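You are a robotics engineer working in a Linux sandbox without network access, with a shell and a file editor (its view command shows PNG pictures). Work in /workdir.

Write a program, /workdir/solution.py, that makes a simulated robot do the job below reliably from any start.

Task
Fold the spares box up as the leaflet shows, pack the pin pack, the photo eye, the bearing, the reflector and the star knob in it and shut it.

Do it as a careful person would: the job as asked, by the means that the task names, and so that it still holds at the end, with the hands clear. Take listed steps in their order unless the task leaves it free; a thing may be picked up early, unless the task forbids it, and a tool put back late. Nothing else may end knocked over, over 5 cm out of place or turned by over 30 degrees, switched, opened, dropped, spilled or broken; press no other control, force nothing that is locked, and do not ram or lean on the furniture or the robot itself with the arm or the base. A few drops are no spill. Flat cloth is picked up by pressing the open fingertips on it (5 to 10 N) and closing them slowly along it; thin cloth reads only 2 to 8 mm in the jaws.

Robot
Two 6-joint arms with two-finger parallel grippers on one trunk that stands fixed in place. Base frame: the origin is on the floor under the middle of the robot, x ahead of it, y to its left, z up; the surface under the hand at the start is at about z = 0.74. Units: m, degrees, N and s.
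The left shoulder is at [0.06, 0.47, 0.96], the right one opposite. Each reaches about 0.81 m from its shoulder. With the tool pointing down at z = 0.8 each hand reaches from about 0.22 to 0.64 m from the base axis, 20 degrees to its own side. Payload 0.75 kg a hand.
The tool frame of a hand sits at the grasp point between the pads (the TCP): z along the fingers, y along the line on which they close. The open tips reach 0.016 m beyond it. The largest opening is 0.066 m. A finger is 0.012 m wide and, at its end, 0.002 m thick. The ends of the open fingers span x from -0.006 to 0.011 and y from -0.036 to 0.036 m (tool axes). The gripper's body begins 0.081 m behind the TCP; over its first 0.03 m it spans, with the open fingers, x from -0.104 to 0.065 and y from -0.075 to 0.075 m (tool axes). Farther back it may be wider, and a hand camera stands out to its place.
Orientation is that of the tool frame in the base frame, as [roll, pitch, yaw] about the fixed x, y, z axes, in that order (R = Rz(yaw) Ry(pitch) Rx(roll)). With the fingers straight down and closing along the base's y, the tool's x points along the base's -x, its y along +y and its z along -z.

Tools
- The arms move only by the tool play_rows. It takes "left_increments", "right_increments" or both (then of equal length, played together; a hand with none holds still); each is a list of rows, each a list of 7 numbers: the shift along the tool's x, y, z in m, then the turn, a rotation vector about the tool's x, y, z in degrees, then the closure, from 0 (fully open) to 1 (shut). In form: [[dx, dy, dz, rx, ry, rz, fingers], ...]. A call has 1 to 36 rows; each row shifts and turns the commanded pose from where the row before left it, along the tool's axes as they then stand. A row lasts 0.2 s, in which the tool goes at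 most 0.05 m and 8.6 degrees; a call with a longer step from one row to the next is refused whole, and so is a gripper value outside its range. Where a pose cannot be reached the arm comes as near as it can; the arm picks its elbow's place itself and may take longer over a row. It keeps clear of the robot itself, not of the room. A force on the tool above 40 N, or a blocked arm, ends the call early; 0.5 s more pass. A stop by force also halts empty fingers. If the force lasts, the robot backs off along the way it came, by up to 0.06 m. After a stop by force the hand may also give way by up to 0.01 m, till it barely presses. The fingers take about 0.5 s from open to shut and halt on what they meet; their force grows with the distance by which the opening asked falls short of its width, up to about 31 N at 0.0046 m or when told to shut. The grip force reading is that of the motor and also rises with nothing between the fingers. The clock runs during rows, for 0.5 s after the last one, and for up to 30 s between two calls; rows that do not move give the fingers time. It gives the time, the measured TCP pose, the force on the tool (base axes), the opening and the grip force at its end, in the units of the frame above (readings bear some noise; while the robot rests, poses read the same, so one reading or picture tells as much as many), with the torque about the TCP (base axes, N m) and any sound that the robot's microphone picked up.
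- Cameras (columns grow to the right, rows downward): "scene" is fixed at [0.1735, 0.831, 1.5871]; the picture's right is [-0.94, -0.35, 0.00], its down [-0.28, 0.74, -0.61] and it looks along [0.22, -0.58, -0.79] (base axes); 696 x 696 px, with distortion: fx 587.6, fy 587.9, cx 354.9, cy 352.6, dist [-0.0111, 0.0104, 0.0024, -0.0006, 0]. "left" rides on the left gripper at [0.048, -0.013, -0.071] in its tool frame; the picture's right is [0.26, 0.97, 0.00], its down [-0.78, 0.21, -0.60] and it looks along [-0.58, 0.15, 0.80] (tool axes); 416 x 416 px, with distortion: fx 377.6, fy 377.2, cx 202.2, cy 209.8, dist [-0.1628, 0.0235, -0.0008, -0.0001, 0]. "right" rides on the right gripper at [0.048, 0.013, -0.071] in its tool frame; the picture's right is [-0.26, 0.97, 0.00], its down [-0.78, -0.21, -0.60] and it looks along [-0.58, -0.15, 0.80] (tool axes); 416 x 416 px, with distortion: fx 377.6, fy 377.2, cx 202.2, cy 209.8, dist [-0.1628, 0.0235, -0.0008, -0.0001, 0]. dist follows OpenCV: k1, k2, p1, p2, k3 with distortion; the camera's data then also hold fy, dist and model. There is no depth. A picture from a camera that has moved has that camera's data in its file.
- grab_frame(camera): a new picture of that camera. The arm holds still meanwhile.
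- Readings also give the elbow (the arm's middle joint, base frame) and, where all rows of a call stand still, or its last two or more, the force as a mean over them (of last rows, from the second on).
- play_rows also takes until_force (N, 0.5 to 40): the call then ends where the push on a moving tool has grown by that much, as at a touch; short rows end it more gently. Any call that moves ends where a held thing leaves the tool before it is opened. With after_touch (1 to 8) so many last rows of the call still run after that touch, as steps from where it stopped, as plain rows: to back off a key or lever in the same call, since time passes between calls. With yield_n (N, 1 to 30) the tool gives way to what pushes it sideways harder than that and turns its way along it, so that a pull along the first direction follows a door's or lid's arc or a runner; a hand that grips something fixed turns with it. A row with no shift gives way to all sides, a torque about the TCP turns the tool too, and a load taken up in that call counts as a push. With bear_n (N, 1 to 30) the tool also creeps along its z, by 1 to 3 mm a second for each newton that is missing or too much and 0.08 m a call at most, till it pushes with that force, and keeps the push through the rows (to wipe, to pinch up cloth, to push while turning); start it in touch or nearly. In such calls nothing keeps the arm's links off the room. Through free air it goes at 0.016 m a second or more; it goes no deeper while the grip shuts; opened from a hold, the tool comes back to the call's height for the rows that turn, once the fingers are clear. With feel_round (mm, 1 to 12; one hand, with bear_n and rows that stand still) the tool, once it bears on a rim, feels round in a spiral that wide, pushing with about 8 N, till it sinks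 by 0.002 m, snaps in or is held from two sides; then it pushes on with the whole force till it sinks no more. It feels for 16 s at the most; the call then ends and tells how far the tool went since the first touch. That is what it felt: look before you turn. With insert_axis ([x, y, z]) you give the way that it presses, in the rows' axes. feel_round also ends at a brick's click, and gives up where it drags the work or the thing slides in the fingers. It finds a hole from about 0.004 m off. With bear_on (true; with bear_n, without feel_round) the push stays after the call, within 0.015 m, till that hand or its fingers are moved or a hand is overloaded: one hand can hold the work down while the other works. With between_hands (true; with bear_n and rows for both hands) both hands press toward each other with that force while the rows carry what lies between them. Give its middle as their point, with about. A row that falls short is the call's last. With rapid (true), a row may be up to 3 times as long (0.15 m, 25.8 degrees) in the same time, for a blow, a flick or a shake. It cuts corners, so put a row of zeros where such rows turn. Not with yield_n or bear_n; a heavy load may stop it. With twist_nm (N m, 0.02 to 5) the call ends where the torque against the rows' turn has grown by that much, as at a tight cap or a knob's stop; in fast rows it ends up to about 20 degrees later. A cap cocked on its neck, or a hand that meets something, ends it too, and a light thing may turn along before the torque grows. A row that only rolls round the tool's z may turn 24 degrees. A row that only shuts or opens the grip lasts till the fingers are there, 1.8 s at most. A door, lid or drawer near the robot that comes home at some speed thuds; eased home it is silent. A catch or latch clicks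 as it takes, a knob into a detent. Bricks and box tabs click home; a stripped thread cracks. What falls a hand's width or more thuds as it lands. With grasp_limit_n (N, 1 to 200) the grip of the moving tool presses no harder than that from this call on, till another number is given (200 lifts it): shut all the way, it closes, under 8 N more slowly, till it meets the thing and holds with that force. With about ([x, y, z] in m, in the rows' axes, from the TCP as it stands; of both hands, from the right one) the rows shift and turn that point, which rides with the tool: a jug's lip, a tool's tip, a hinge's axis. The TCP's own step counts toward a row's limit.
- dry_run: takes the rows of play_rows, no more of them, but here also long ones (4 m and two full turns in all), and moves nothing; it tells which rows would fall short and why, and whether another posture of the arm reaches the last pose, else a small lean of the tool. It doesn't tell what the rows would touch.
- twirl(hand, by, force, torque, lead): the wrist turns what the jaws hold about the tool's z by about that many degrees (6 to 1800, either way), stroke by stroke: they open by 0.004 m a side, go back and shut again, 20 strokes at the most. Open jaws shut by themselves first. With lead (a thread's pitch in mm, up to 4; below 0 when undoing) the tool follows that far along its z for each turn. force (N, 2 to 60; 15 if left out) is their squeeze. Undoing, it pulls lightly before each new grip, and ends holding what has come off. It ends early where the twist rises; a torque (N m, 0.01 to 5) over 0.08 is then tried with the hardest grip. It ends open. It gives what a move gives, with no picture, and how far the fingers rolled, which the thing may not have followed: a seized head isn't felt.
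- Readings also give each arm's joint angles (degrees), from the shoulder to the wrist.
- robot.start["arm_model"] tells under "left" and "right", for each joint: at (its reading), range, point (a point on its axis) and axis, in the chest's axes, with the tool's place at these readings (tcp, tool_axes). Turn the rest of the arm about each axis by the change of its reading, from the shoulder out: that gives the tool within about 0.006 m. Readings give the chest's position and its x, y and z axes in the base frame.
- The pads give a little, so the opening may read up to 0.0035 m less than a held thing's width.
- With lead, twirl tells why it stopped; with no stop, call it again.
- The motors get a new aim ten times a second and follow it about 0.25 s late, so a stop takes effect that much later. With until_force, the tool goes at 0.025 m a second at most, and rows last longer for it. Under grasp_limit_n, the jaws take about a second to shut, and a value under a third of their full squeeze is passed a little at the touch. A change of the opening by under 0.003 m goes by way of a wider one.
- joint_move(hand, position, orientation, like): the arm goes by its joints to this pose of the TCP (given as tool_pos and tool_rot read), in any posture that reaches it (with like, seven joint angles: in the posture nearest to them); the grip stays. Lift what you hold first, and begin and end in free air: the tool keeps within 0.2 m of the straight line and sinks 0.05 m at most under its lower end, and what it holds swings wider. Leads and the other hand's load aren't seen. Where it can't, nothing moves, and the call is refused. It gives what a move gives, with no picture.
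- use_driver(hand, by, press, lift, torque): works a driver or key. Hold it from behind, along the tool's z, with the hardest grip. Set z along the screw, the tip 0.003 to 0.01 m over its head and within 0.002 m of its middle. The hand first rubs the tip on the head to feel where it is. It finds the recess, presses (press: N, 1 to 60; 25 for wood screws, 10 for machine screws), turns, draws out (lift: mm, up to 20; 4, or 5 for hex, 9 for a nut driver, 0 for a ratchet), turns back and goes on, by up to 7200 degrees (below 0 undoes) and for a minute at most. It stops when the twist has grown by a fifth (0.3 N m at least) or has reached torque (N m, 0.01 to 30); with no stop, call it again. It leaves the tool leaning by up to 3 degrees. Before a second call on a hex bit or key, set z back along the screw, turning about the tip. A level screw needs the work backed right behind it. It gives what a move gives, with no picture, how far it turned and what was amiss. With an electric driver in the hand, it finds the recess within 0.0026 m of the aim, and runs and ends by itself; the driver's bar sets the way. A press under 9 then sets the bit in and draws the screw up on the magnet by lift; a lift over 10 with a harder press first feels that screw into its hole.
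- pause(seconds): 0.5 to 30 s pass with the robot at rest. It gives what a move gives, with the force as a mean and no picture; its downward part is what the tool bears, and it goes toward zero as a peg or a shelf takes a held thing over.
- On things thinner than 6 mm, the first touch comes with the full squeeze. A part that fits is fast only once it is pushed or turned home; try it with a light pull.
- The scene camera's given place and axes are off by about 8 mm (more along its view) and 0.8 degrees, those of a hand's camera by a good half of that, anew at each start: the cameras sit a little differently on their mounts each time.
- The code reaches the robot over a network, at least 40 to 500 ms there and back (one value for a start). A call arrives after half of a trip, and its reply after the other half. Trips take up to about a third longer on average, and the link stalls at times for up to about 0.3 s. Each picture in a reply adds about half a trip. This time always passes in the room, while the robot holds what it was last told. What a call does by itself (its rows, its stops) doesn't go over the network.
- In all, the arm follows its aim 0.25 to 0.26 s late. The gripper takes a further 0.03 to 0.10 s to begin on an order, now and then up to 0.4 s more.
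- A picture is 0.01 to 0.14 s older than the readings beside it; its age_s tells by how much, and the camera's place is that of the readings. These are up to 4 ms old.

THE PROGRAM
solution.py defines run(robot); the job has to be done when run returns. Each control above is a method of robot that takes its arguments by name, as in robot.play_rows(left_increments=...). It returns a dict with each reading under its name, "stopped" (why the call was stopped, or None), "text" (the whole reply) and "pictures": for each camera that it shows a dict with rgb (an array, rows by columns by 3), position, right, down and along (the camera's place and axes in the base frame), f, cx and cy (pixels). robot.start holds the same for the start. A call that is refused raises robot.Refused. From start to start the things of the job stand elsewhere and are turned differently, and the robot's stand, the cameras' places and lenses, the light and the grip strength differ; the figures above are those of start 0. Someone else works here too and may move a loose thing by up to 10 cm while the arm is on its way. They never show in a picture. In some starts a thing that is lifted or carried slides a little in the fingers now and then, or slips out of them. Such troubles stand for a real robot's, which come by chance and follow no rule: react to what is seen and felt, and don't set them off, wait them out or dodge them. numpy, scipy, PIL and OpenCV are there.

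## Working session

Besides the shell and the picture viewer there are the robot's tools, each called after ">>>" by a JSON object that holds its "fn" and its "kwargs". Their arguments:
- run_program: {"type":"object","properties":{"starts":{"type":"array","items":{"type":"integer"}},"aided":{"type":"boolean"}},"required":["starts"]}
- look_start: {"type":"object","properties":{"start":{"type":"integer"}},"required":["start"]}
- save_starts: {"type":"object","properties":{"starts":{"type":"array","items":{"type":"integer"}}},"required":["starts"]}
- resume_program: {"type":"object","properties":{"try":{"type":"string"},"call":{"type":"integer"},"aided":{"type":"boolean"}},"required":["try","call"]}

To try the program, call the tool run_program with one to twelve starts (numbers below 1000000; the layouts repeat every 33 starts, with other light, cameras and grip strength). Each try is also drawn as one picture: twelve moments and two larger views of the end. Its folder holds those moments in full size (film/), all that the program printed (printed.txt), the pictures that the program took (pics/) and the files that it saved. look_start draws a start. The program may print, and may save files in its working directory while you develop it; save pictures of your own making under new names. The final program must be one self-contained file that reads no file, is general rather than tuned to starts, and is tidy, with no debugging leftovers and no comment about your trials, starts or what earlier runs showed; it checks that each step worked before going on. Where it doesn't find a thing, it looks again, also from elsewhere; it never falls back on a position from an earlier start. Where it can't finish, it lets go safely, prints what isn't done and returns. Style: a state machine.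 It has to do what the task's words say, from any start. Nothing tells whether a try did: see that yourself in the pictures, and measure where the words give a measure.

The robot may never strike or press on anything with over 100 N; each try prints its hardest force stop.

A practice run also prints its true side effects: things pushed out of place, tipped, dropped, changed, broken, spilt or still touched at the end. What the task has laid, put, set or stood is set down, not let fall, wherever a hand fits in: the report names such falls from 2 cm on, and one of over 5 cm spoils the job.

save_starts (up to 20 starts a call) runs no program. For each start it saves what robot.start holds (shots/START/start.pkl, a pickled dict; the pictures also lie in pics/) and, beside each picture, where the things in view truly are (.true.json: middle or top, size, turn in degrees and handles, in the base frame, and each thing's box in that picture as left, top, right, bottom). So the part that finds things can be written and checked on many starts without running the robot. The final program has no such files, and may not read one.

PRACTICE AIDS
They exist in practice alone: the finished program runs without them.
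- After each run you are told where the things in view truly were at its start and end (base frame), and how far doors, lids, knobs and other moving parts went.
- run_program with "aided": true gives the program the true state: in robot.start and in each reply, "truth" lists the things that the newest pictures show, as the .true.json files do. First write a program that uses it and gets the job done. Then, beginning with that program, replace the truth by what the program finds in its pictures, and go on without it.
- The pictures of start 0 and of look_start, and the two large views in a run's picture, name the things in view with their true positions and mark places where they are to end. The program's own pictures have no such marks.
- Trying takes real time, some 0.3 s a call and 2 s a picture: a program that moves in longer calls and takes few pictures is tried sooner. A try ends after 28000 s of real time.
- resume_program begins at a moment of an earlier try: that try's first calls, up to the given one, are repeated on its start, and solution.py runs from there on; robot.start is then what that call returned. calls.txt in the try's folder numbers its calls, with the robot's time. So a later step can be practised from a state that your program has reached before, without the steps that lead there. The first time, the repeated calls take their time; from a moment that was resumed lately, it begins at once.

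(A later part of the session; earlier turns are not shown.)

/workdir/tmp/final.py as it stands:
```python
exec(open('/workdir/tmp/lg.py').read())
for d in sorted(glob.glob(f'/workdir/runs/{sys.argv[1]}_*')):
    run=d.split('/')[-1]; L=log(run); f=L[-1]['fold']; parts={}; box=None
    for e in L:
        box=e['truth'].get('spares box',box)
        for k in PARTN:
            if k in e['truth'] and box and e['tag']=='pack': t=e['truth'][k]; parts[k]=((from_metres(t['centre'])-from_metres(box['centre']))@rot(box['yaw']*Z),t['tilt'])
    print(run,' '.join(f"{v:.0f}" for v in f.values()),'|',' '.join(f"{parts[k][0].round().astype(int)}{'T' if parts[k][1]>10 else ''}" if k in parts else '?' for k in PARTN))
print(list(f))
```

```bash
cd /workdir; python tmp/final.py 069; cat lib/l_job.py
```

```text
069_start66 90 80 99 91 94 86 90 90 101 97 90 90 101 96 | [-48   3  13] [ -8 -11  12] [ 42 -23  10] [49 28 10] [ 0 40 14]
069_start67 89 81 98 91 94 86 90 90 100 97 90 90 100 97 | [-51  -4  13] [ -8 -18  12] [ 42 -27  10] [51 25 10] [-4 34 14]
069_start68 89 81 98 91 93 87 89 90 111 98 91 90 111 96 | [-52  -4  13] [-10 -18  12] [ 39 -31  10] [48 28 10] [-7 37 14]
069_start69 89 80 99 91 94 86 90 90 101 97 91 90 101 100 | [-53   1  13] [ -8 -24  12] [ 43 -31  10] [50 27 10] [-1 36 14]
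069_start71 89 82 97 88 93 87 90 90 101 96 91 90 101 95 | [-52  -4  13] [-14 -16  12] [ 39 -34  10] [42 24 10] [-8 41 14]
069_start72 90 80 99 -0 0 1 90 90 100 74 91 90 100 101 | ? ? ? ? ?
069_start73 90 80 99 91 93 87 90 90 101 95 91 90 101 97 | [-52  -1  13] [-13 -23  12] [ 41 -31  10] [49 26 10] [-1 35 14]
069_start75 89 80 98 42 4 54 89 90 100 97 91 90 100 100 | [-49   3  13] [-9 -9 12] [ 41 -28  10] [41 35 72] [  35 -331   11]
069_start76 90 80 99 88 93 87 90 90 98 97 90 90 111 93 | [-50   5  13] [-10 -25  12] [ 42 -30  10] [49 28 10] [-1 42 14]
069_start77 90 79 100 88 94 86 90 90 97 98 91 90 106 96 | [-53   4  13] [-15 -21  12] [ 39 -28  10] [50 34 10] [-2 42 14]
069_start78 89 80 99 91 94 86 90 90 101 96 90 90 99 100 | [-54   0  13] [ -8 -14  12] [ 41 -32  10] [52 26 10] [-2 39 14]
069_start85 0 0 -0 0 -0 0 0 0 0 0 86 -11 -11 0 | ? ? ? ? ?
['front', 'top', 'inner', 'back', 'lid', 'flap', 'side+', 'front ear+', 'back ear+', 'wing+', 'side-', 'front ear-', 'back ear-', 'wing-']


# ---------------------------------------------------------------- the job, as a state machine

MOST_TROUBLES = 24
READY_TO_PACK = {**dict.fromkeys(CREASES, 90), 'back': 43, 'lid': 2, 'flap': 45}


class Job(Folder):
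    """Each state looks at what is still to do, does one step of it, checks that step and names the next state."""

    # What each state is for, and how often it may come up.
    STATES = {
        'survey': ('finding the box and the parts', 4),
        'calibrate': ('matching the hands to the cameras', 6),
        'make_room': ('moving the parts out of the way', 20),
        'fold_sides': ('folding up the sides', 45),
        'clear_stand': ('making room for the folded box', 12),
        'fold_front_ears': ('folding in the front ears', 20),
        'lift_front': ('lifting the front wall', 18),
        'roll_front': ('rolling the front wall in', 9),
        'fold_back_ears': ('folding in the back ears', 12),
        'crease_lid': ('creasing the wings and the flap', 50),
        'raise_back': ('raising the back wall', 10),
        'pack': ('packing the parts', 28),
        'shut': ('shutting the lid', 6),
    }

    def __init__(self, robot):
        super().__init__(robot)
        self.state, self.visits, self.troubles, self.shaken = 'survey', Counter(), 0, False
        self.calibrated, self.origin = set(), None

    def run(self):
        while self.state:
            self.visits[self.state] += not self.shaken
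            if self.visits[self.state] > self.STATES[self.state][1] or self.troubles > MOST_TROUBLES:
                return self.give_up()
            self.step()
        print('The box is folded, packed and shut.')

    def step(self):
        try:
            if self.shaken:
                self.recover()
            else:
                before, self.state, self.stuck = self.state, getattr(self, self.state)(), 0
                if self.state != before:
                    self.worked = {}
        except (Trouble, self.robot.Refused) as trouble:
            print(f'Trouble while {self.STATES[self.state][0]}: {trouble}')
            self.troubles, self.stuck, self.shaken = self.troubles + 1, self.stuck + 1, True

    def recover(self):
        """Frees the hands, looks for what has slipped from them, and takes stock."""
        for hand, part in [(hand, self.free_hand(hand)) for hand in ('right', 'left')]:
            if part:
                self.seek(part, hand)
        self.rest('right', 'left')
        if self.box_found:
            self.take_stock()
        self.shaken = False

    def give_up(self):
        states = list(self.STATES)
        print('Not done: ' + ', '.join(self.STATES[state][0] for state in states[states.index(self.state):]) + '.')
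        for action, hand in product((self.free_hand, self.rest), ('right', 'left')):
            try:
                action(hand)
            except (Trouble, self.robot.Refused) as trouble:
                print(f'Trouble while letting go: {trouble}')

    def take_stock(self):
        """With the arms at rest: finds the box and the parts anew, and the table's edges while the blank is untouched."""
        view = self.picture('scene')
        self.find_box(view)
        if not self.visits['make_room']:
            self.table = Table(view)
        self.find_parts(view)

    # ---- where the box is worked on

    def stand(self, fold=None):
        """The box squared up before the robot, where both arms reach it and its wings lie on the table."""
        x = max(self.table.near + 134, 388)
        return Box(vec(x, 2 - 0.85 * (x - 388), 0), np.eye(3), {**self.box.fold, **(fold or {})})

    def sweep_of(self, *boxes):
        """The outline of the table that the box covers on its way through these places."""
        return hull_of(np.concatenate([np.r_[box_cloud(box), [box.at(0, -195 if box.fold['front'] < 60 else -100)]] for box in boxes]))

    def shift_one(self, parts, *boxes):
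        """Moves one of the parts out of the box's way to its stand through these places, if need be from hand to hand.

        Tells whether there was a way.
        """
        way, later = self.sweep_of(self.box, *boxes, self.stand({'side-': 85, 'side+': 85})), self.stand(READY_TO_PACK)
        return any(self.shift(part, way, later, 'right', 'right') or self.shift(part, way, later, 'left', 'left')
                   or all(grip.hand == 'left' for grip in self.grips(part))
                   and self.shift(part, self.sweep_of(self.box), self.box, 'left', 'right') for part in parts)

    def must_shift(self, parts, *boxes):
        """If the parts stay out of reach time and again, the box gives way to them first."""
        if self.stuck > 2 and max(self.box.fold['side-'], self.box.fold['side+']) > 60 and not self.grips(parts[0]):
            self.back_off(parts[0])
        if not self.shift_one(parts, *boxes):
            raise Trouble(f'there is no way to move the {parts[0].name}')

    def clear_way(self, *boxes):
        """Moves one part that lies in the box's way through these places, if any does; tells whether one did."""
        self.hunt_parts()
        way = self.sweep_of(self.box, *boxes)
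        in_the_way = [part for part in self.parts if not part.packed and outside(way, part.points()).min() < 14]
        if in_the_way:
            self.must_shift(in_the_way, *boxes)
        return bool(in_the_way)

    def bring(self, goal):
        for hand in HANDS:
            self.let_go(hand)
        if self.clear_way(goal):
            return
        if max(self.box.fold['side-'], self.box.fold['side+']) > 60:
            self.carry(goal)
        else:
            self.drag(goal.p)

    def in_place(self, nearer=34):
        """Tells whether the box is at its stand, or at most so much nearer; if not, takes a step to bring it there."""
        x, y, _ = self.box.p - self.stand().p
        if -nearer < x < 20 and abs(y) < 25 and abs(self.box.yaw) < 6:
            return True
        self.bring(self.stand())
        return False

    # ---- the states

    def survey(self):
        self.rest(*HANDS)
        self.take_stock()
        return 'calibrate'

    def calibrate(self):
        """Each hand camera sees the blank from three postures, which tells how far that arm's readings are off."""
        hand = next(hand for hand in HANDS if hand not in self.calibrated)
        self.rest(OTHER[hand])
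        target = min((self.box.at(0, y) for y in (-70, 200)), key=lambda p: p[1] if hand == 'right' else 0)
        options, used = self.viewpoints(hand, target, (230, 300, 380, 460, 540)), []
        for _ in range(min(5, len(options))):
            choice = max(options, key=lambda o: -o[0] / 4 + (min(np.linalg.norm(o[2] - wrist) for wrist in used) if used
                                                            else -abs(o[2][0]) - abs(o[2][2])))
            options = [option for option in options if option is not choice]
            self.travel(hand, *choice[1], WIDEST)
            if self.sight_box(hand):
                used.append(choice[2])
            if len(used) == 3:
                break
        else:
            raise Trouble(f'the {hand} camera does not see the box well')
        self.calibrated.add(hand)
        if len(self.calibrated) < len(HANDS):
            return 'calibrate'
        self.rest(hand)
        self.take_stock()
        return 'make_room'

    def make_room(self):
        """Working the sides draws the blank to and fro, so it needs some room."""
        shifted = [Box(self.box.at(x, 0), self.box.R) for x in (-30, 20)]
        return 'make_room' if self.clear_way(*shifted) else 'fold_sides'

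    def fold_sides(self):
        """The nearer side comes first, as working the farther one draws the blank towards the table's edge."""
        least = 85 if self.visits['fold_sides'] < 24 else 80
        sides = sorted((name for name in ('side-', 'side+') if self.box.fold[name] < least), key=lambda name: self.box.on(name, *PANELS[name][1])[0])
        if not sides:
            return 'clear_stand'
        for name in sorted(sides, key=lambda name: name not in self.lifted and self.box.fold[name] < 30):
            margin, crease = self.plan_crease('left', name, self.box)
            if margin > (0 if crease.fold else 2):
                self.work(crease)
                return 'fold_sides'
        turning = max(self.box.fold['side-'], self.box.fold['side+']) > 60
        places = [Box(vec(max(self.table.near + 150, 388), y, 0), np.eye(3) if turning else self.box.R, self.box.fold)
                  for y in sorted(range(20, 381, 60), key=lambda y: abs(y - self.box.p[1]))]
        self.bring(max(places, key=lambda box: min(8, max(self.plan_crease('left', name, box)[0] for name in sides))))
        return 'fold_sides'

    def clear_stand(self):
        """Parts that the folded box would hem in are moved while the hands can still get at them."""
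        self.hunt_parts()
        later = self.stand(READY_TO_PACK)
        hemmed = [part for part in self.parts if all(grip.merit < 3 for grip in self.grips(part, later))]
        if self.visits['clear_stand'] < 9 and self.stuck < 2 and self.shift_one(hemmed):
            return 'clear_stand'
        return 'fold_front_ears'

    def fold_front_ears(self):
        """They are left short of square, so that they spring against the front wall and stay clear of the inner wall."""
        ears = [name for name in ('front ear-', 'front ear+') if self.box.fold[name] < 72]
        if not ears:
            self.let_go('left')
            return 'lift_front'
        if self.in_place():
            self.hold('left', 70, 35, 20)
            margin, pitches = self.plan_ear(ears[0])
            if margin > 0:
                self.turn_ear(ears[0], pitches, 1.5 if self.box.fold[ears[0]] < 55 else 5)
            else:
                self.bring(self.stand())
        return 'fold_front_ears'

    def lift_front(self):
        """The inner wall is lifted a little, so that a finger can get under it."""
        if 'inner' in self.lifted or sum(self.box.fold[name] for name in ROLLED_IN) > 9:
            return 'roll_front'
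        if self.in_place():
            self.work(self.plan_crease('right', 'inner', self.box)[1])
        return 'lift_front'

    def roll_front(self):
        """The wall is locked once both tabs have clicked, or once it has stood several pressings."""
        standing = self.box.fold['front'] > 75
        if standing and (self.clicks >= 2 or self.visits['roll_front'] > 5):
            self.lock_front()
            self.let_go('left')
            return 'fold_back_ears'
        if self.in_place():
            self.hold('left', 5, 43, 21)
            if standing:
                self.straddle_front()
            else:
                self.roll()
            self.press_home()
        return 'roll_front'

    def fold_back_ears(self):
        ears = [name for name in ('back ear-', 'back ear+') if self.box.fold[name] < 88]
        if not ears:
            self.let_go('right')
            return 'crease_lid'
        if self.in_place(9):
            self.hold('right', -8, 30, 18)
            self.sweep(ears[0])
        return 'fold_back_ears'

    def crease_lid(self):
        """The wings are bent well past square to clear the sides; the flap stays springy, as its spring holds the lid shut."""
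        names = [name for name, least in (('wing-', 90), ('wing+', 90), ('flap', 43)) if self.box.fold[name] < least]
        if not names:
            return 'raise_back'
        margin, crease = self.plan_crease('left', names[0], self.box)
        if margin > 0:
            self.work(crease, 95 if names[0] == 'flap' else 135)
        else:
            self.bring(self.stand())
        return 'crease_lid'

    def raise_back(self):
        fold = self.box.fold
        if fold['back'] > 32:
            self.let_go('right')
            return 'pack'
        if self.in_place():
            self.hold('right', -8, 30, 18)
            if fold['back'] + 0.77 * fold['lid'] < 8:
                self.lift_lid()
            else:
                self.push_up()
        return 'raise_back'

    def askew(self, part):
        """Tells whether a packed part lies where the wings, the flap, the back ears or the parts still to come need room."""
        x, y, _ = self.box.local(part.points()).T
        crowding = any(np.abs(part.packed[0][:2] - part.berth) > (8, 14)) and not all(other.packed for other in self.parts)
        return crowding or np.abs(x).max() > 73 or y.min() < -64 or y.max() > 68

    def pack(self):
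        """Parts that lie askew in the box are set right first, as long as that goes well."""
        self.hunt_parts()
        loose = [part for part in self.parts if not part.packed]
        askew = [part for part in self.parts if part.packed and self.askew(part) and self.visits['pack'] < 16 and self.stuck < 2]
        if (askew or loose) and not self.in_place():
            return 'pack'
        for part in askew + loose:
            if plan := self.packing_plan(part):
                self.stow(part, *plan)
                return 'pack'
        if loose:
            self.must_shift(loose)
        return 'pack' if loose else 'shut'

    def shut(self):
        """The lid is shut if it lies level some time after the hands have left it."""
        if self.box.fold['lid'] + self.box.fold['back'] < 175:
            if not self.in_place():
                return 'shut'
            self.lean_lid()
            self.tuck()
        self.rest('left')
        self.wait(8)
        self.look_at_front(shift=6, enough=0.4)
        if self.box.fold['lid'] + self.box.fold['back'] < 175:
            return 'shut'
        self.rest(*HANDS)
        return None


def run(robot):
    Job(robot).run()
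```

```bash
cd /workdir; cat lib/k_folder.py
```

```text
# ---------------------------------------------------------------- the folds

PIN_FORCE = 20.0
EAR_START, EAR_PEAK = -10, 164
ROLLED_IN = {'front': 89, 'top': 80, 'inner': 99}


def profile(box, tip, lean, gap, finger=1, push=None, pitch=0):
    """A waypoint in the box's middle plane: the rear (1) or front (-1) fingertip at (y, z), the tips leaning to the rear."""
    middle = np.array(tip) - finger * gap / 2 * vec(cos(lean), sin(lean))
    return to(box.at(0, *middle), box.R @ tool(0, lean, 90) @ rot(pitch * Y), gap, None if push is None else box.R @ vec(0, *push))


def on_outside(name, distance, off=0, **fold):
    """(y, z) in the box's axes of a point on the outer face of the lid or its flap, at a distance from their crease."""
    return Box(np.zeros(3), np.eye(3), fold).on(name, 0, PANELS[name][1][1] + distance, -CARD / 2 - off)[1:]


class Folder(Handler):
    """The strokes that fold the box."""

    def __init__(self, robot):
        super().__init__(robot)
        self.lifted = set()

    # ---- flaps that lie on the table

    def plan_crease(self, hand, name, box):
        """The best way to work a crease on a box standing so, with its margin."""
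        cloud, plans = self.obstacles(box=False), []
        for along, pitch in product((0, -30, 30) if 'side' in name else (0,), (0,) if name == 'inner' else (0, 10, -10, 20, -20)):
            crease = Crease(box, hand, name, along, pitch, name in self.lifted)
            inside = crease.stance(42)
            poses = [crease.inner(-inside, z, -2, WIDEST) for z in (3, 75)] + [crease.inner(-35, 3, roll, 50) for roll in (14, 28, 42)]
            support = self.table.margin(crease.point(WIDEST - inside, 0)) - 3
            plans.append((min(support, self.ease(hand, poses, cloud)) - abs(pitch) / 20 - abs(along) / 60, crease))
        return max(plans, key=lambda plan: plan[0])

    def work(self, crease, peak=135):
        """Works a crease once more, and looks how far it then stays folded."""
        hand, arm = crease.hand, self.arm[crease.hand]
        p, R = crease.inner(-crease.stance(42), 75, 0, WIDEST)[:2]
        if np.linalg.norm(arm.p - p) > 40 or np.linalg.norm(rotvec(arm.R.T @ R)) > 20:
            self.rest(OTHER[hand])
            self.travel(hand, p, R, WIDEST)
            self.look(hand, shift=4)
            crease.follow(self.box)
        flatten = peak >= 135 and crease.fold > (58 if 'side' in crease.name else 48)
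        inside, roll = crease.stance(crease.length + 4 if flatten else 42), 0 if flatten else -1 if crease.fold else -1.7
        self.move(**{hand: [crease.inner(-inside, crease.length * sin(min(crease.fold, 90)) + 12, roll, WIDEST)]}, free=True)
        self.look(hand)
        crease.follow(self.box)
        self.move(**{hand: [crease.inner(-inside, 6, roll, WIDEST)]})
        self.move(**{hand: [crease.inner(-inside, CARD, roll, WIDEST), to(push=-PIN_FORCE * Z)]}, stride=4)
        pinned, fold = self.inner_finger(crease), crease.fold
        try:
            if flatten:
                self.flatten(crease, inside)
            else:
                self.doubt(crease.name, *((10, 0) if not fold else (42, 28, 56, fold, 70) if fold < 31 else
                                          (0.53 * peak, 0.42 * peak, 0.64 * peak, fold)))
                self.stroke(crease, inside, self.ground_outer_finger(crease, inside, roll), peak)
        except Stopped:
            pass
        self.belief.expect_box(self.box.p + 0.7 * (self.inner_finger(crease) - pinned) * heading(crease.heading))
        self.unpin(crease)
        self.look(hand, 'scene', shift=9)
        if fold and self.box.fold[crease.name] < 20:
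            self.lifted.discard(crease.name)

    def inner_finger(self, crease):
        arm = self.arm[crease.hand]
        p, R = arm.pose
        return (p - crease.origin) @ heading(crease.heading) - arm.opening / 2 * abs(R[:, 1] @ heading(crease.heading))

    def ground_outer_finger(self, crease, inside, roll):
        """Rolls the pinned hand till its torque tells that the outer fingertip just clears the table."""
        def tipping():
            return self.arm[crease.hand].torque @ heading(crease.heading + 90)
        while not crease.fold and tipping() > 0.1 and roll > -6:
            roll -= 0.7
            self.move(**{crease.hand: [crease.inner(-inside, CARD, roll, WIDEST)]})
        while tipping() < 0.12 and roll < 2:
            roll += 0.4
            self.move(**{crease.hand: [crease.inner(-inside, CARD, roll, WIDEST)]})
        return roll

    def stroke(self, crease, inside, roll, peak):
        """The outer finger takes the flap by its edge and lifts it as the hand rolls about the inner finger."""
        hand, fold = crease.hand, crease.fold
        fresh = not fold
        end = roll + (42 if crease.name == 'inner' else 27) * crease.length / 63 if fresh else 42
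        rolls = np.linspace(roll, end, 6 if fresh and crease.name != 'inner' else 9)[1:]
        width, grip = crease.contact(inside, fold, roll)[0], 12.5 if fresh else 11
        if fold < 31:
            gap = crease.contact(inside, crease.rolling(inside, fold, roll, rolls)[-1], end)[0] - 10
            self.move(**{hand: [crease.inner(-inside, CARD, roll, width, gap), to(), to()]}, grip=grip)
            inside += np.clip(self.arm[hand].opening + 1.5 - width, -3, 3)
            path = [crease.inner(-inside, CARD, r, crease.contact(inside, f, r)[0] - 1.5, gap, crease.force(min(3, (r + 3) / 4), PIN_FORCE))
                    for f, r in zip(crease.rolling(inside, fold, roll, rolls), rolls)]
        else:
            widths = [crease.contact(inside, np.interp(r, [roll, end], [fold + 10, peak]), r)[0] for r in rolls]
            path = [crease.inner(-inside, CARD, roll, width - 2, width - 6), to(), to()]
            path += [crease.inner(-inside, CARD, r, w, w - 2, crease.force(3, PIN_FORCE)) for w, r in zip(widths, rolls)]
        self.move(**{hand: path}, turn=4.6 if fresh else 2.7, grip=grip)
        if fresh:
            self.wait(3)
            if self.arm[hand].squeeze > 2:
                self.lifted.add(crease.name)

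    def flatten(self, crease, inside):
        """Bends a flap that already stands right over towards its parent, and keeps it so for a moment.

        A side cannot go as far as a wing, as its ears then meet the walls and splay, both alike.
        """
        def way(fold, roll, push):
            return crease.inner(-inside, CARD, roll, min(WIDEST, crease.contact(inside, fold, roll)[0]), None, push)
        start, side = min(crease.fold, 95), 'side' in crease.name
        self.doubt(crease.name, *((87, 97, 76) if side else (98, 85, 110)), crease.fold)
        if side:
            self.doubt(('front ear' + crease.name[-1], 'back ear' + crease.name[-1]), (-14, -14), (-32, -32), (0, 0))
        path = [way(f, np.interp(f, [start, 115, 150, 172], [0, 40, 40, 15]), crease.force(np.interp(f, [start, 100, 135, 160], [0, 4, 4, 0]), PIN_FORCE))
                for f in np.linspace(start, 161 if side else 172, 15)]
        self.move(**{crease.hand: path}, turn=3, grip=25)
        self.wait(8 if side else 4)
        self.move(**{crease.hand: [way(f, r, -PIN_FORCE * Z) for f, r in ((140, 28), (110, 20), (85, 5))]})

    def unpin(self, crease):
        """Rolls the hand upright about the inner finger as the jaws open, and lifts it."""
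        arm = self.arm[crease.hand]
        u, width = self.inner_finger(crease), arm.opening
        roll = np.degrees(np.arcsin(arm.R[:, 2] @ heading(crease.heading)))
        push = -min(0.45 * PIN_FORCE, np.linalg.norm(arm.push)) * Z
        self.move(**{crease.hand: [crease.inner(u, CARD, roll, width, arm.gap, push)]})
        arm.gap = width
        path = [crease.inner(u, CARD, roll * (1 - t), width + (WIDEST - width) * t)
                for t in np.linspace(0, 1, max(3, int((WIDEST - width) / 6)))[1:]]
        self.move(**{crease.hand: path + [to(), to(push=0), crease.inner(u, 75, 0, WIDEST)]}, turn=5, free=True)

    # ---- ears and walls

    def ear_grip(self, name, pitches, fold, side=None, above=0):
        """The pose that pinches a front ear. While it turns, its side is tilted out, which lifts its tip over the grooves."""
        sign, wall = 1 if name.endswith('+') else -1, 'side' + name[-1]
        p = self.box.but({wall: side or 83, name: fold}).on(name, sign * (106.5 + above), -112)
        axes = self.box.but({wall: side or 89, name: max(fold, EAR_START)}).frames()[name][0] @ np.c_[-sign * Y, Z, -sign * X]
        return p, axes @ rot(np.interp(fold, [70, 165], pitches) * Y)

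    def plan_ear(self, name):
        """The hand's pitch at the start and the end of a front ear's turn, with the margin that this leaves."""
        cloud = self.obstacles('right', box=False)

        def margin(pitches):
            poses = [self.ear_grip(name, pitches, fold) for fold in np.linspace(EAR_START, EAR_PEAK, 12)]
            poses += [self.ear_grip(name, pitches, fold, 89, above) for fold, above in ((EAR_START, 45), (self.box.fold[name], 0), (100, 45))]
            return self.ease('right', poses, cloud, 10)
        return max(((margin(pitches) - np.abs(pitches).sum() / 20, pitches) for pitches in ((0, 0), (0, 10), (10, 10), (-10, -10), (-10, 10))))

    def turn_ear(self, name, pitches, seconds):
        """Pinches a front ear, turns it right over about its crease, keeps it so for some seconds and leads it back."""
        def lying(fold, above):
            return self.ear_grip(name, pitches, fold, self.box.fold['side' + name[-1]], above)
        self.travel('right', *lying(max(self.box.fold[name], EAR_START), 45), WIDEST)
        self.doubt(name, *(self.box.fold[name] + vec(0, -18, -36, 18)))
        self.look('right', shift=2)
        start = max(self.box.fold[name], EAR_START)
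        self.doubt(name, self.box.fold[name], -36, -18, 0)
        self.move(right=[to(*lying(self.box.fold[name], 32), 44), to(*lying(self.box.fold[name], 0))], stride=10, free=True)
        self.move(right=[to(*lying(start, 0), 0), to(), to()], grip=200)
        if not 0.7 < self.arm['right'].opening < 6:
            raise Trouble('the ear is not in the fingers')
        self.doubt(name, 82, 65, 97, 45, start)
        self.move(right=[to(*self.ear_grip(name, pitches, fold)) for fold in np.linspace(start, EAR_PEAK, 23)], turn=8)
        self.wait(seconds)
        self.move(right=[to(*self.ear_grip(name, pitches, fold)) for fold in np.linspace(EAR_PEAK, 100, 9)]
                  + [to(gap=30), to(), to(), to(*self.ear_grip(name, pitches, 100, 89, 45))], turn=8, stride=12, free=True)
        self.look_at_front()

    def look_at_front(self, **options):
        self.travel('right', *self.aimed('right', self.box.at(0, -85, 30), 225, self.box.yaw + 55, 55), WIDEST)
        self.look('right', 'scene', **options)

    def ear_sweep(self, name, fold, outer=95, off=0):
        """The waypoint with one finger on a back ear's outer face, or so far off it, and the other outside its side.

        Close to the robot's body the gripper leans away from it.
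        """
        x, y = 89.5 - 37 * sin(fold) + (10 + off) * cos(fold), 76 + 37 * cos(fold) + (10 + off) * sin(fold)
        outer = max(outer, x)
        p = self.box.at((1 if name.endswith('+') else -1) * (x + outer) / 2, y, 24)
        return to(p, rot(np.clip((BODY_FRONT + 90 - p[0]) / 1.7, 0, 14) * Y) @ self.box.R @ tool(-90, 25, -90), outer - x)

    def sweep(self, name):
        """Sweeps a back ear round with one finger while the other backs up the side, and then squeezes it against the side."""
        sign = 1 if name.endswith('+') else -1
        p, R = self.ear_sweep(name, min(self.box.fold[name], 85))[:2]
        self.travel('left', p + 55 * Z, R, WIDEST)
        self.doubt(name, *(self.box.fold[name] + vec(0, -18, 18)))
        self.look('left', shift=2)
        start = min(self.box.fold[name], 85)
        p, R, gap, _ = self.ear_sweep(name, start, off=7 if start > 20 else 13)
        self.move(left=[to(p + 45 * Z, R, gap), to(), to(), to(p)], stride=10, free=True, grip=200)
        if self.arm['left'].pose[0][2] > p[2] + 6:
            self.doubt(name, start, start - 20, start + 20)
            raise Trouble('the fingers came down on the ear')
        self.doubt(name, 98, 82, 112, 60, start)
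        path = [self.ear_sweep(name, fold, np.interp(fold, [110, 150], [95, 91])) for fold in np.linspace(start, 150, 16)]
        self.move(left=path + [to(self.box.at(sign * 85.5, 41, 24), gap=0), to(), to()], stride=8)
        self.wait(4)
        self.move(left=[to(gap=22), to(), to()])
        overlook = self.aimed('left', self.box.at(sign * 50, 85, 25), 190, self.box.yaw - 90, 55)
        self.move(left=[to(self.arm['left'].p + 48 * Z), to(*overlook, WIDEST)], stride=15, free=True)
        self.look('left', 'scene')

    def roll(self):
        """The right hand scoops the front wall up and rolls the inner wall over and in; it ends astride both."""
        arm = self.arm['right']
        from_flat = ((104, 1, 36), (90, 1, 36), (85, 7, 36), (80, 14, 38), (77, 25, 40), (77, 37, 40), (77, 50, 37), (77, 63, 32), (77, 76, 26), (77, 88, 20))
        from_half_way = ((104, 5, 42), (42, 16, 42), (38, 40, 42), (38, 65, 40), (38, 86, 35), (58, 86, 22))
        arc = from_flat if self.box.fold['front'] < 22 else from_half_way

        def scoop():
            return [profile(self.box, (-79 - r * cos(a), CARD / 2 + r * sin(a)), lean, 0) for r, a, lean in arc]

        def astride(y, z, lean, outer, push=(0, 0)):
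            return profile(self.box, (y, z), lean, (y - outer) / cos(lean), push=push)
        self.travel('right', scoop()[0][0] + 60 * Z, scoop()[0][1], WIDEST)
        self.look('right', shift=2)
        self.move(right=[to(gap=0), to(), to(scoop()[0][0] + 10 * Z), scoop()[0]], stride=10, free=True, grip=200)
        self.doubt(tuple(ROLLED_IN), tuple(ROLLED_IN.values()), (50, 50, 47), (51, 31, 69), (50, 20, 40), (42, 5, 20), (22, 4, 15), (3, 2, 12))
        self.move(right=scoop()[1:], stride=8, turn=4, grip=200)
        if self.arm['left'].pose[0][2] > CARD + 6:
            raise Trouble('the box tips up instead of the front wall')
        for stage in ([(-90, 60, 20, -90), (-78, 58, 20, -78, (5, 0)), (-67, 55, 20, -94, (6, -7)), (-64, 48, 15, -94, (2, -12))],
                      [(-61, 42, 10, -88, (0, -11))], [(-54, 34, 5, -88, (0, -7)), (-47, 25, 0, -87, (0, -5))],
                      [(-47, 14, 0, -85, (0, -2)), (-50, 7, 0, -83)]):
            self.move(right=[astride(*way) for way in stage], stride=4, turn=4)
            if stage[-1][1] == 42 and arm.pose[0][2] + arm.opening / 2 * sin(10) > 46:
                raise Trouble('the inner wall does not go down')
        self.move(right=[astride(-57, 6, 0, -82), astride(-62, 7, 0, -81)], stride=4)

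    def straddle_front(self):
        """Sets the right hand's fingers astride the front wall that stands rolled in."""
        self.travel('right', self.box.at(0, -72, 85), self.box.R @ tool(0), WIDEST)
        self.look('right', shift=2)
        self.doubt(tuple(ROLLED_IN), tuple(ROLLED_IN.values()), (50, 50, 47))
        self.move(right=[to(self.box.at(0, -72, 60), gap=40), to(self.box.at(0, -72, 7))], stride=8)

    def press_home(self):
        """Pinches the front and inner walls together at their foot, lifts them till the tabs pass the base, and presses these in."""
        self.move(right=[to(gap=0), to(), to()], grip=200)
        for force in (6, 12, 18):
            self.move(right=[to(self.box.at(0, -74, 8), push=force * Z), to(), to()])
            if self.arm['right'].opening < 10:
                break
        for force in (12, 22, 28, 33):
            if self.clicks < 2:
                self.move(right=[to(push=-force * Z), to(), to()])
        self.move(right=[to(push=0), to(gap=40), to(), to(), to(self.box.at(0, -74, 85), gap=WIDEST)], stride=15, free=True)
        if self.clicks >= 2:
            self.lock_front()
        self.look_at_front()

    def lock_front(self):
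        """With its tabs home, the front wall holds itself, the sides and the front ears at known angles."""
        self.unsure, self.worked = {}, {}
        self.belief.locked = {**ROLLED_IN, **dict.fromkeys(('side-', 'side+', 'front ear-', 'front ear+'), 90)}
        self.belief.loosen_folds(0)

    def lift_lid(self):
        """The left hand pinches the flap and lifts the lid by it, so that a finger can get under the lid afterwards."""
        def way(angle, out=22):
            box, flap = self.box, max(self.box.fold['flap'], 42)
            return to(box.but({'back': 0.65 * angle, 'lid': 0.35 * angle, 'flap': flap}).on('flap', 0, 272.5 + out),
                      box.R @ tool(0, 90 - angle - flap, -90))
        self.travel('left', *way(0, 72)[:2], 44)
        self.look('left')
        self.move(left=[to(*way(0, 60)[:2], 34), way(0)], stride=10, free=True)
        self.move(left=[to(gap=0), to(), to()], grip=200)
        if not 0.7 < self.arm['left'].opening < 6:
            raise Trouble('the flap is not in the fingers')
        path = [way(a) for a in (*np.linspace(0, 55, 10), 44, 33, 22)] + [to(gap=34), to(), to(), way(22, 75), to(gap=WIDEST)]
        self.doubt(('back', 'lid'), (13, 0), (25, 0), (0, 0), (37, 2), (10, 12), (0, 15))
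        self.move(left=path, stride=15, free=True)
        self.look('left', 'scene')

    def push_up(self):
        """The left hand slides under the lid and pushes the back wall upright for a moment."""
        box, start = self.box, max(20, self.box.fold['back'] + self.box.fold['lid'] - 10)
        path = [profile(box, on_outside('lid', np.interp(t, [30, 90], [120, 50]), np.interp(t, [20, 65], [22, 0]),
                                        back=0.85 * t, lid=0.15 * t), -50, 0) for t in np.linspace(start, 107, 12)]
        self.travel('left', box.at(0, 315, 50), path[0][1], 0)
        self.move(left=[to(box.at(0, 305, 10)), to(box.at(0, 255, 12))], stride=12, free=True)
        self.doubt(('back', 'lid'), (44, 3), (56, 3), (30, 3), (15, 2), (40, 18), (25, 25))
        self.move(left=path, stride=15)
        self.wait(5)
        self.move(left=path[:1:-1] + [to(path[2][0] + box.R @ vec(0, 110, 10))], free=True)
        self.rest('left')
        self.look('scene', 'right')

    def lean_lid(self):
        """With the right hand as a stop before the box, the left one leans the lid over and stays astride its crease."""
        box = self.box

        def way(t):
            back = min(0.85 * t, 90)
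            tip = on_outside('lid', np.interp(t, [40, 95], [120, 57]), np.interp(t, [20, 65], [22, 0]), back=back, lid=t - back)
            return profile(self.box, tip, -np.interp(t, [105, 140], [50, 42]), np.interp(t, [80, 110], [0, 64]), -1,
                           np.interp(t, [60, 105], [0, 6]) * vec(-sin(t), cos(t)))
        self.rest('left')
        self.travel('right', box.at(0, -105, 90), box.R @ tool(0, 40, 90), WIDEST)
        self.look('right', 'scene', shift=4)
        self.move(right=[to(gap=0), to()] + [profile(self.box, (y, 36), 40, 0) for y in (-95, -82)], stride=10, free=True, grip=200)
        self.travel('left', way(35)[0] + box.R @ vec(0, 85, 0), way(35)[1], 0)
        self.doubt(('back', 'lid'), (90, 52), (90, 38), (90, 66), (103, 25), (75, 45), (55, 25), (45, 5))
        self.move(left=[way(t) for t in np.linspace(35, 142, 16)], stride=15)
        self.insist('left', 1.5, 12, 2)

    def tuck(self):
        """The right hand takes lid and flap between its fingers, bends the flap under and leads it in behind the front wall."""
        def astride(front, rear, push=None):
            span = np.subtract(rear, front)
            return profile(self.box, front, bearing(span), np.linalg.norm(span), -1, push, -15)

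        def way(lid, flap, push=None, off=0):
            front = on_outside('flap', 27, off, back=90, lid=lid, flap=flap)
            return astride(front, on_outside('lid', np.clip(50 - front[0], 112, 136), off, back=90, lid=lid), push)

        def low(y, z, lid, push=None):
            return astride((y, z), on_outside('lid', 112, back=90, lid=lid), push)
        over = way(56, self.box.fold['flap'])
        self.move(right=[to(self.box.at(0, -125, 45)), to(self.box.at(0, -125, 175), over[1], 50), to(over[0] + 55 * Z)], free=True)
        self.look('right', 'scene', enough=0.35)
        flap = self.box.fold['flap']
        self.doubt(('back', 'lid', 'flap'), (88, 93, 86), (88, 75, 70), (90, 60, 55), (90, 55, 25), (85, 60, 0), (70, 50, 55), (50, 45, 55), (45, 30, 50))
        self.move(right=[way(56, flap, off=10)] + [way(lid, flap, (0, -2)) for lid in (56, 62, 68)], stride=8)
        self.insist('right', 1.5, 6, 1)
        self.move(left=[to(push=-1.5 * self.box.R[:, 1]), to()])
        self.move(right=[way(68, flap + t * (112 - flap), (4 * t, -3)) for t in np.linspace(0, 1, 8)], stride=5)
        self.insist('right', 2, 9, 1)
        self.move(right=[way(73, 108), low(-64.5, 55, 77.5), low(-67, 55, 80)], stride=4)
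        self.move(right=[low(-78, 56, 84, (0, -4)), to(), to()], stride=4)
        self.move(right=[low(-90, 52, 91, (0, -8)), to(), to()], stride=4)
        self.wait(10)
        self.move(right=[to(push=0), to(self.arm['right'].p + 70 * Z)], stride=10, free=True)
        self.move(left=[to(push=0), to(self.arm['left'].p + self.box.R @ vec(0, 50, 50))], stride=10, free=True)
```

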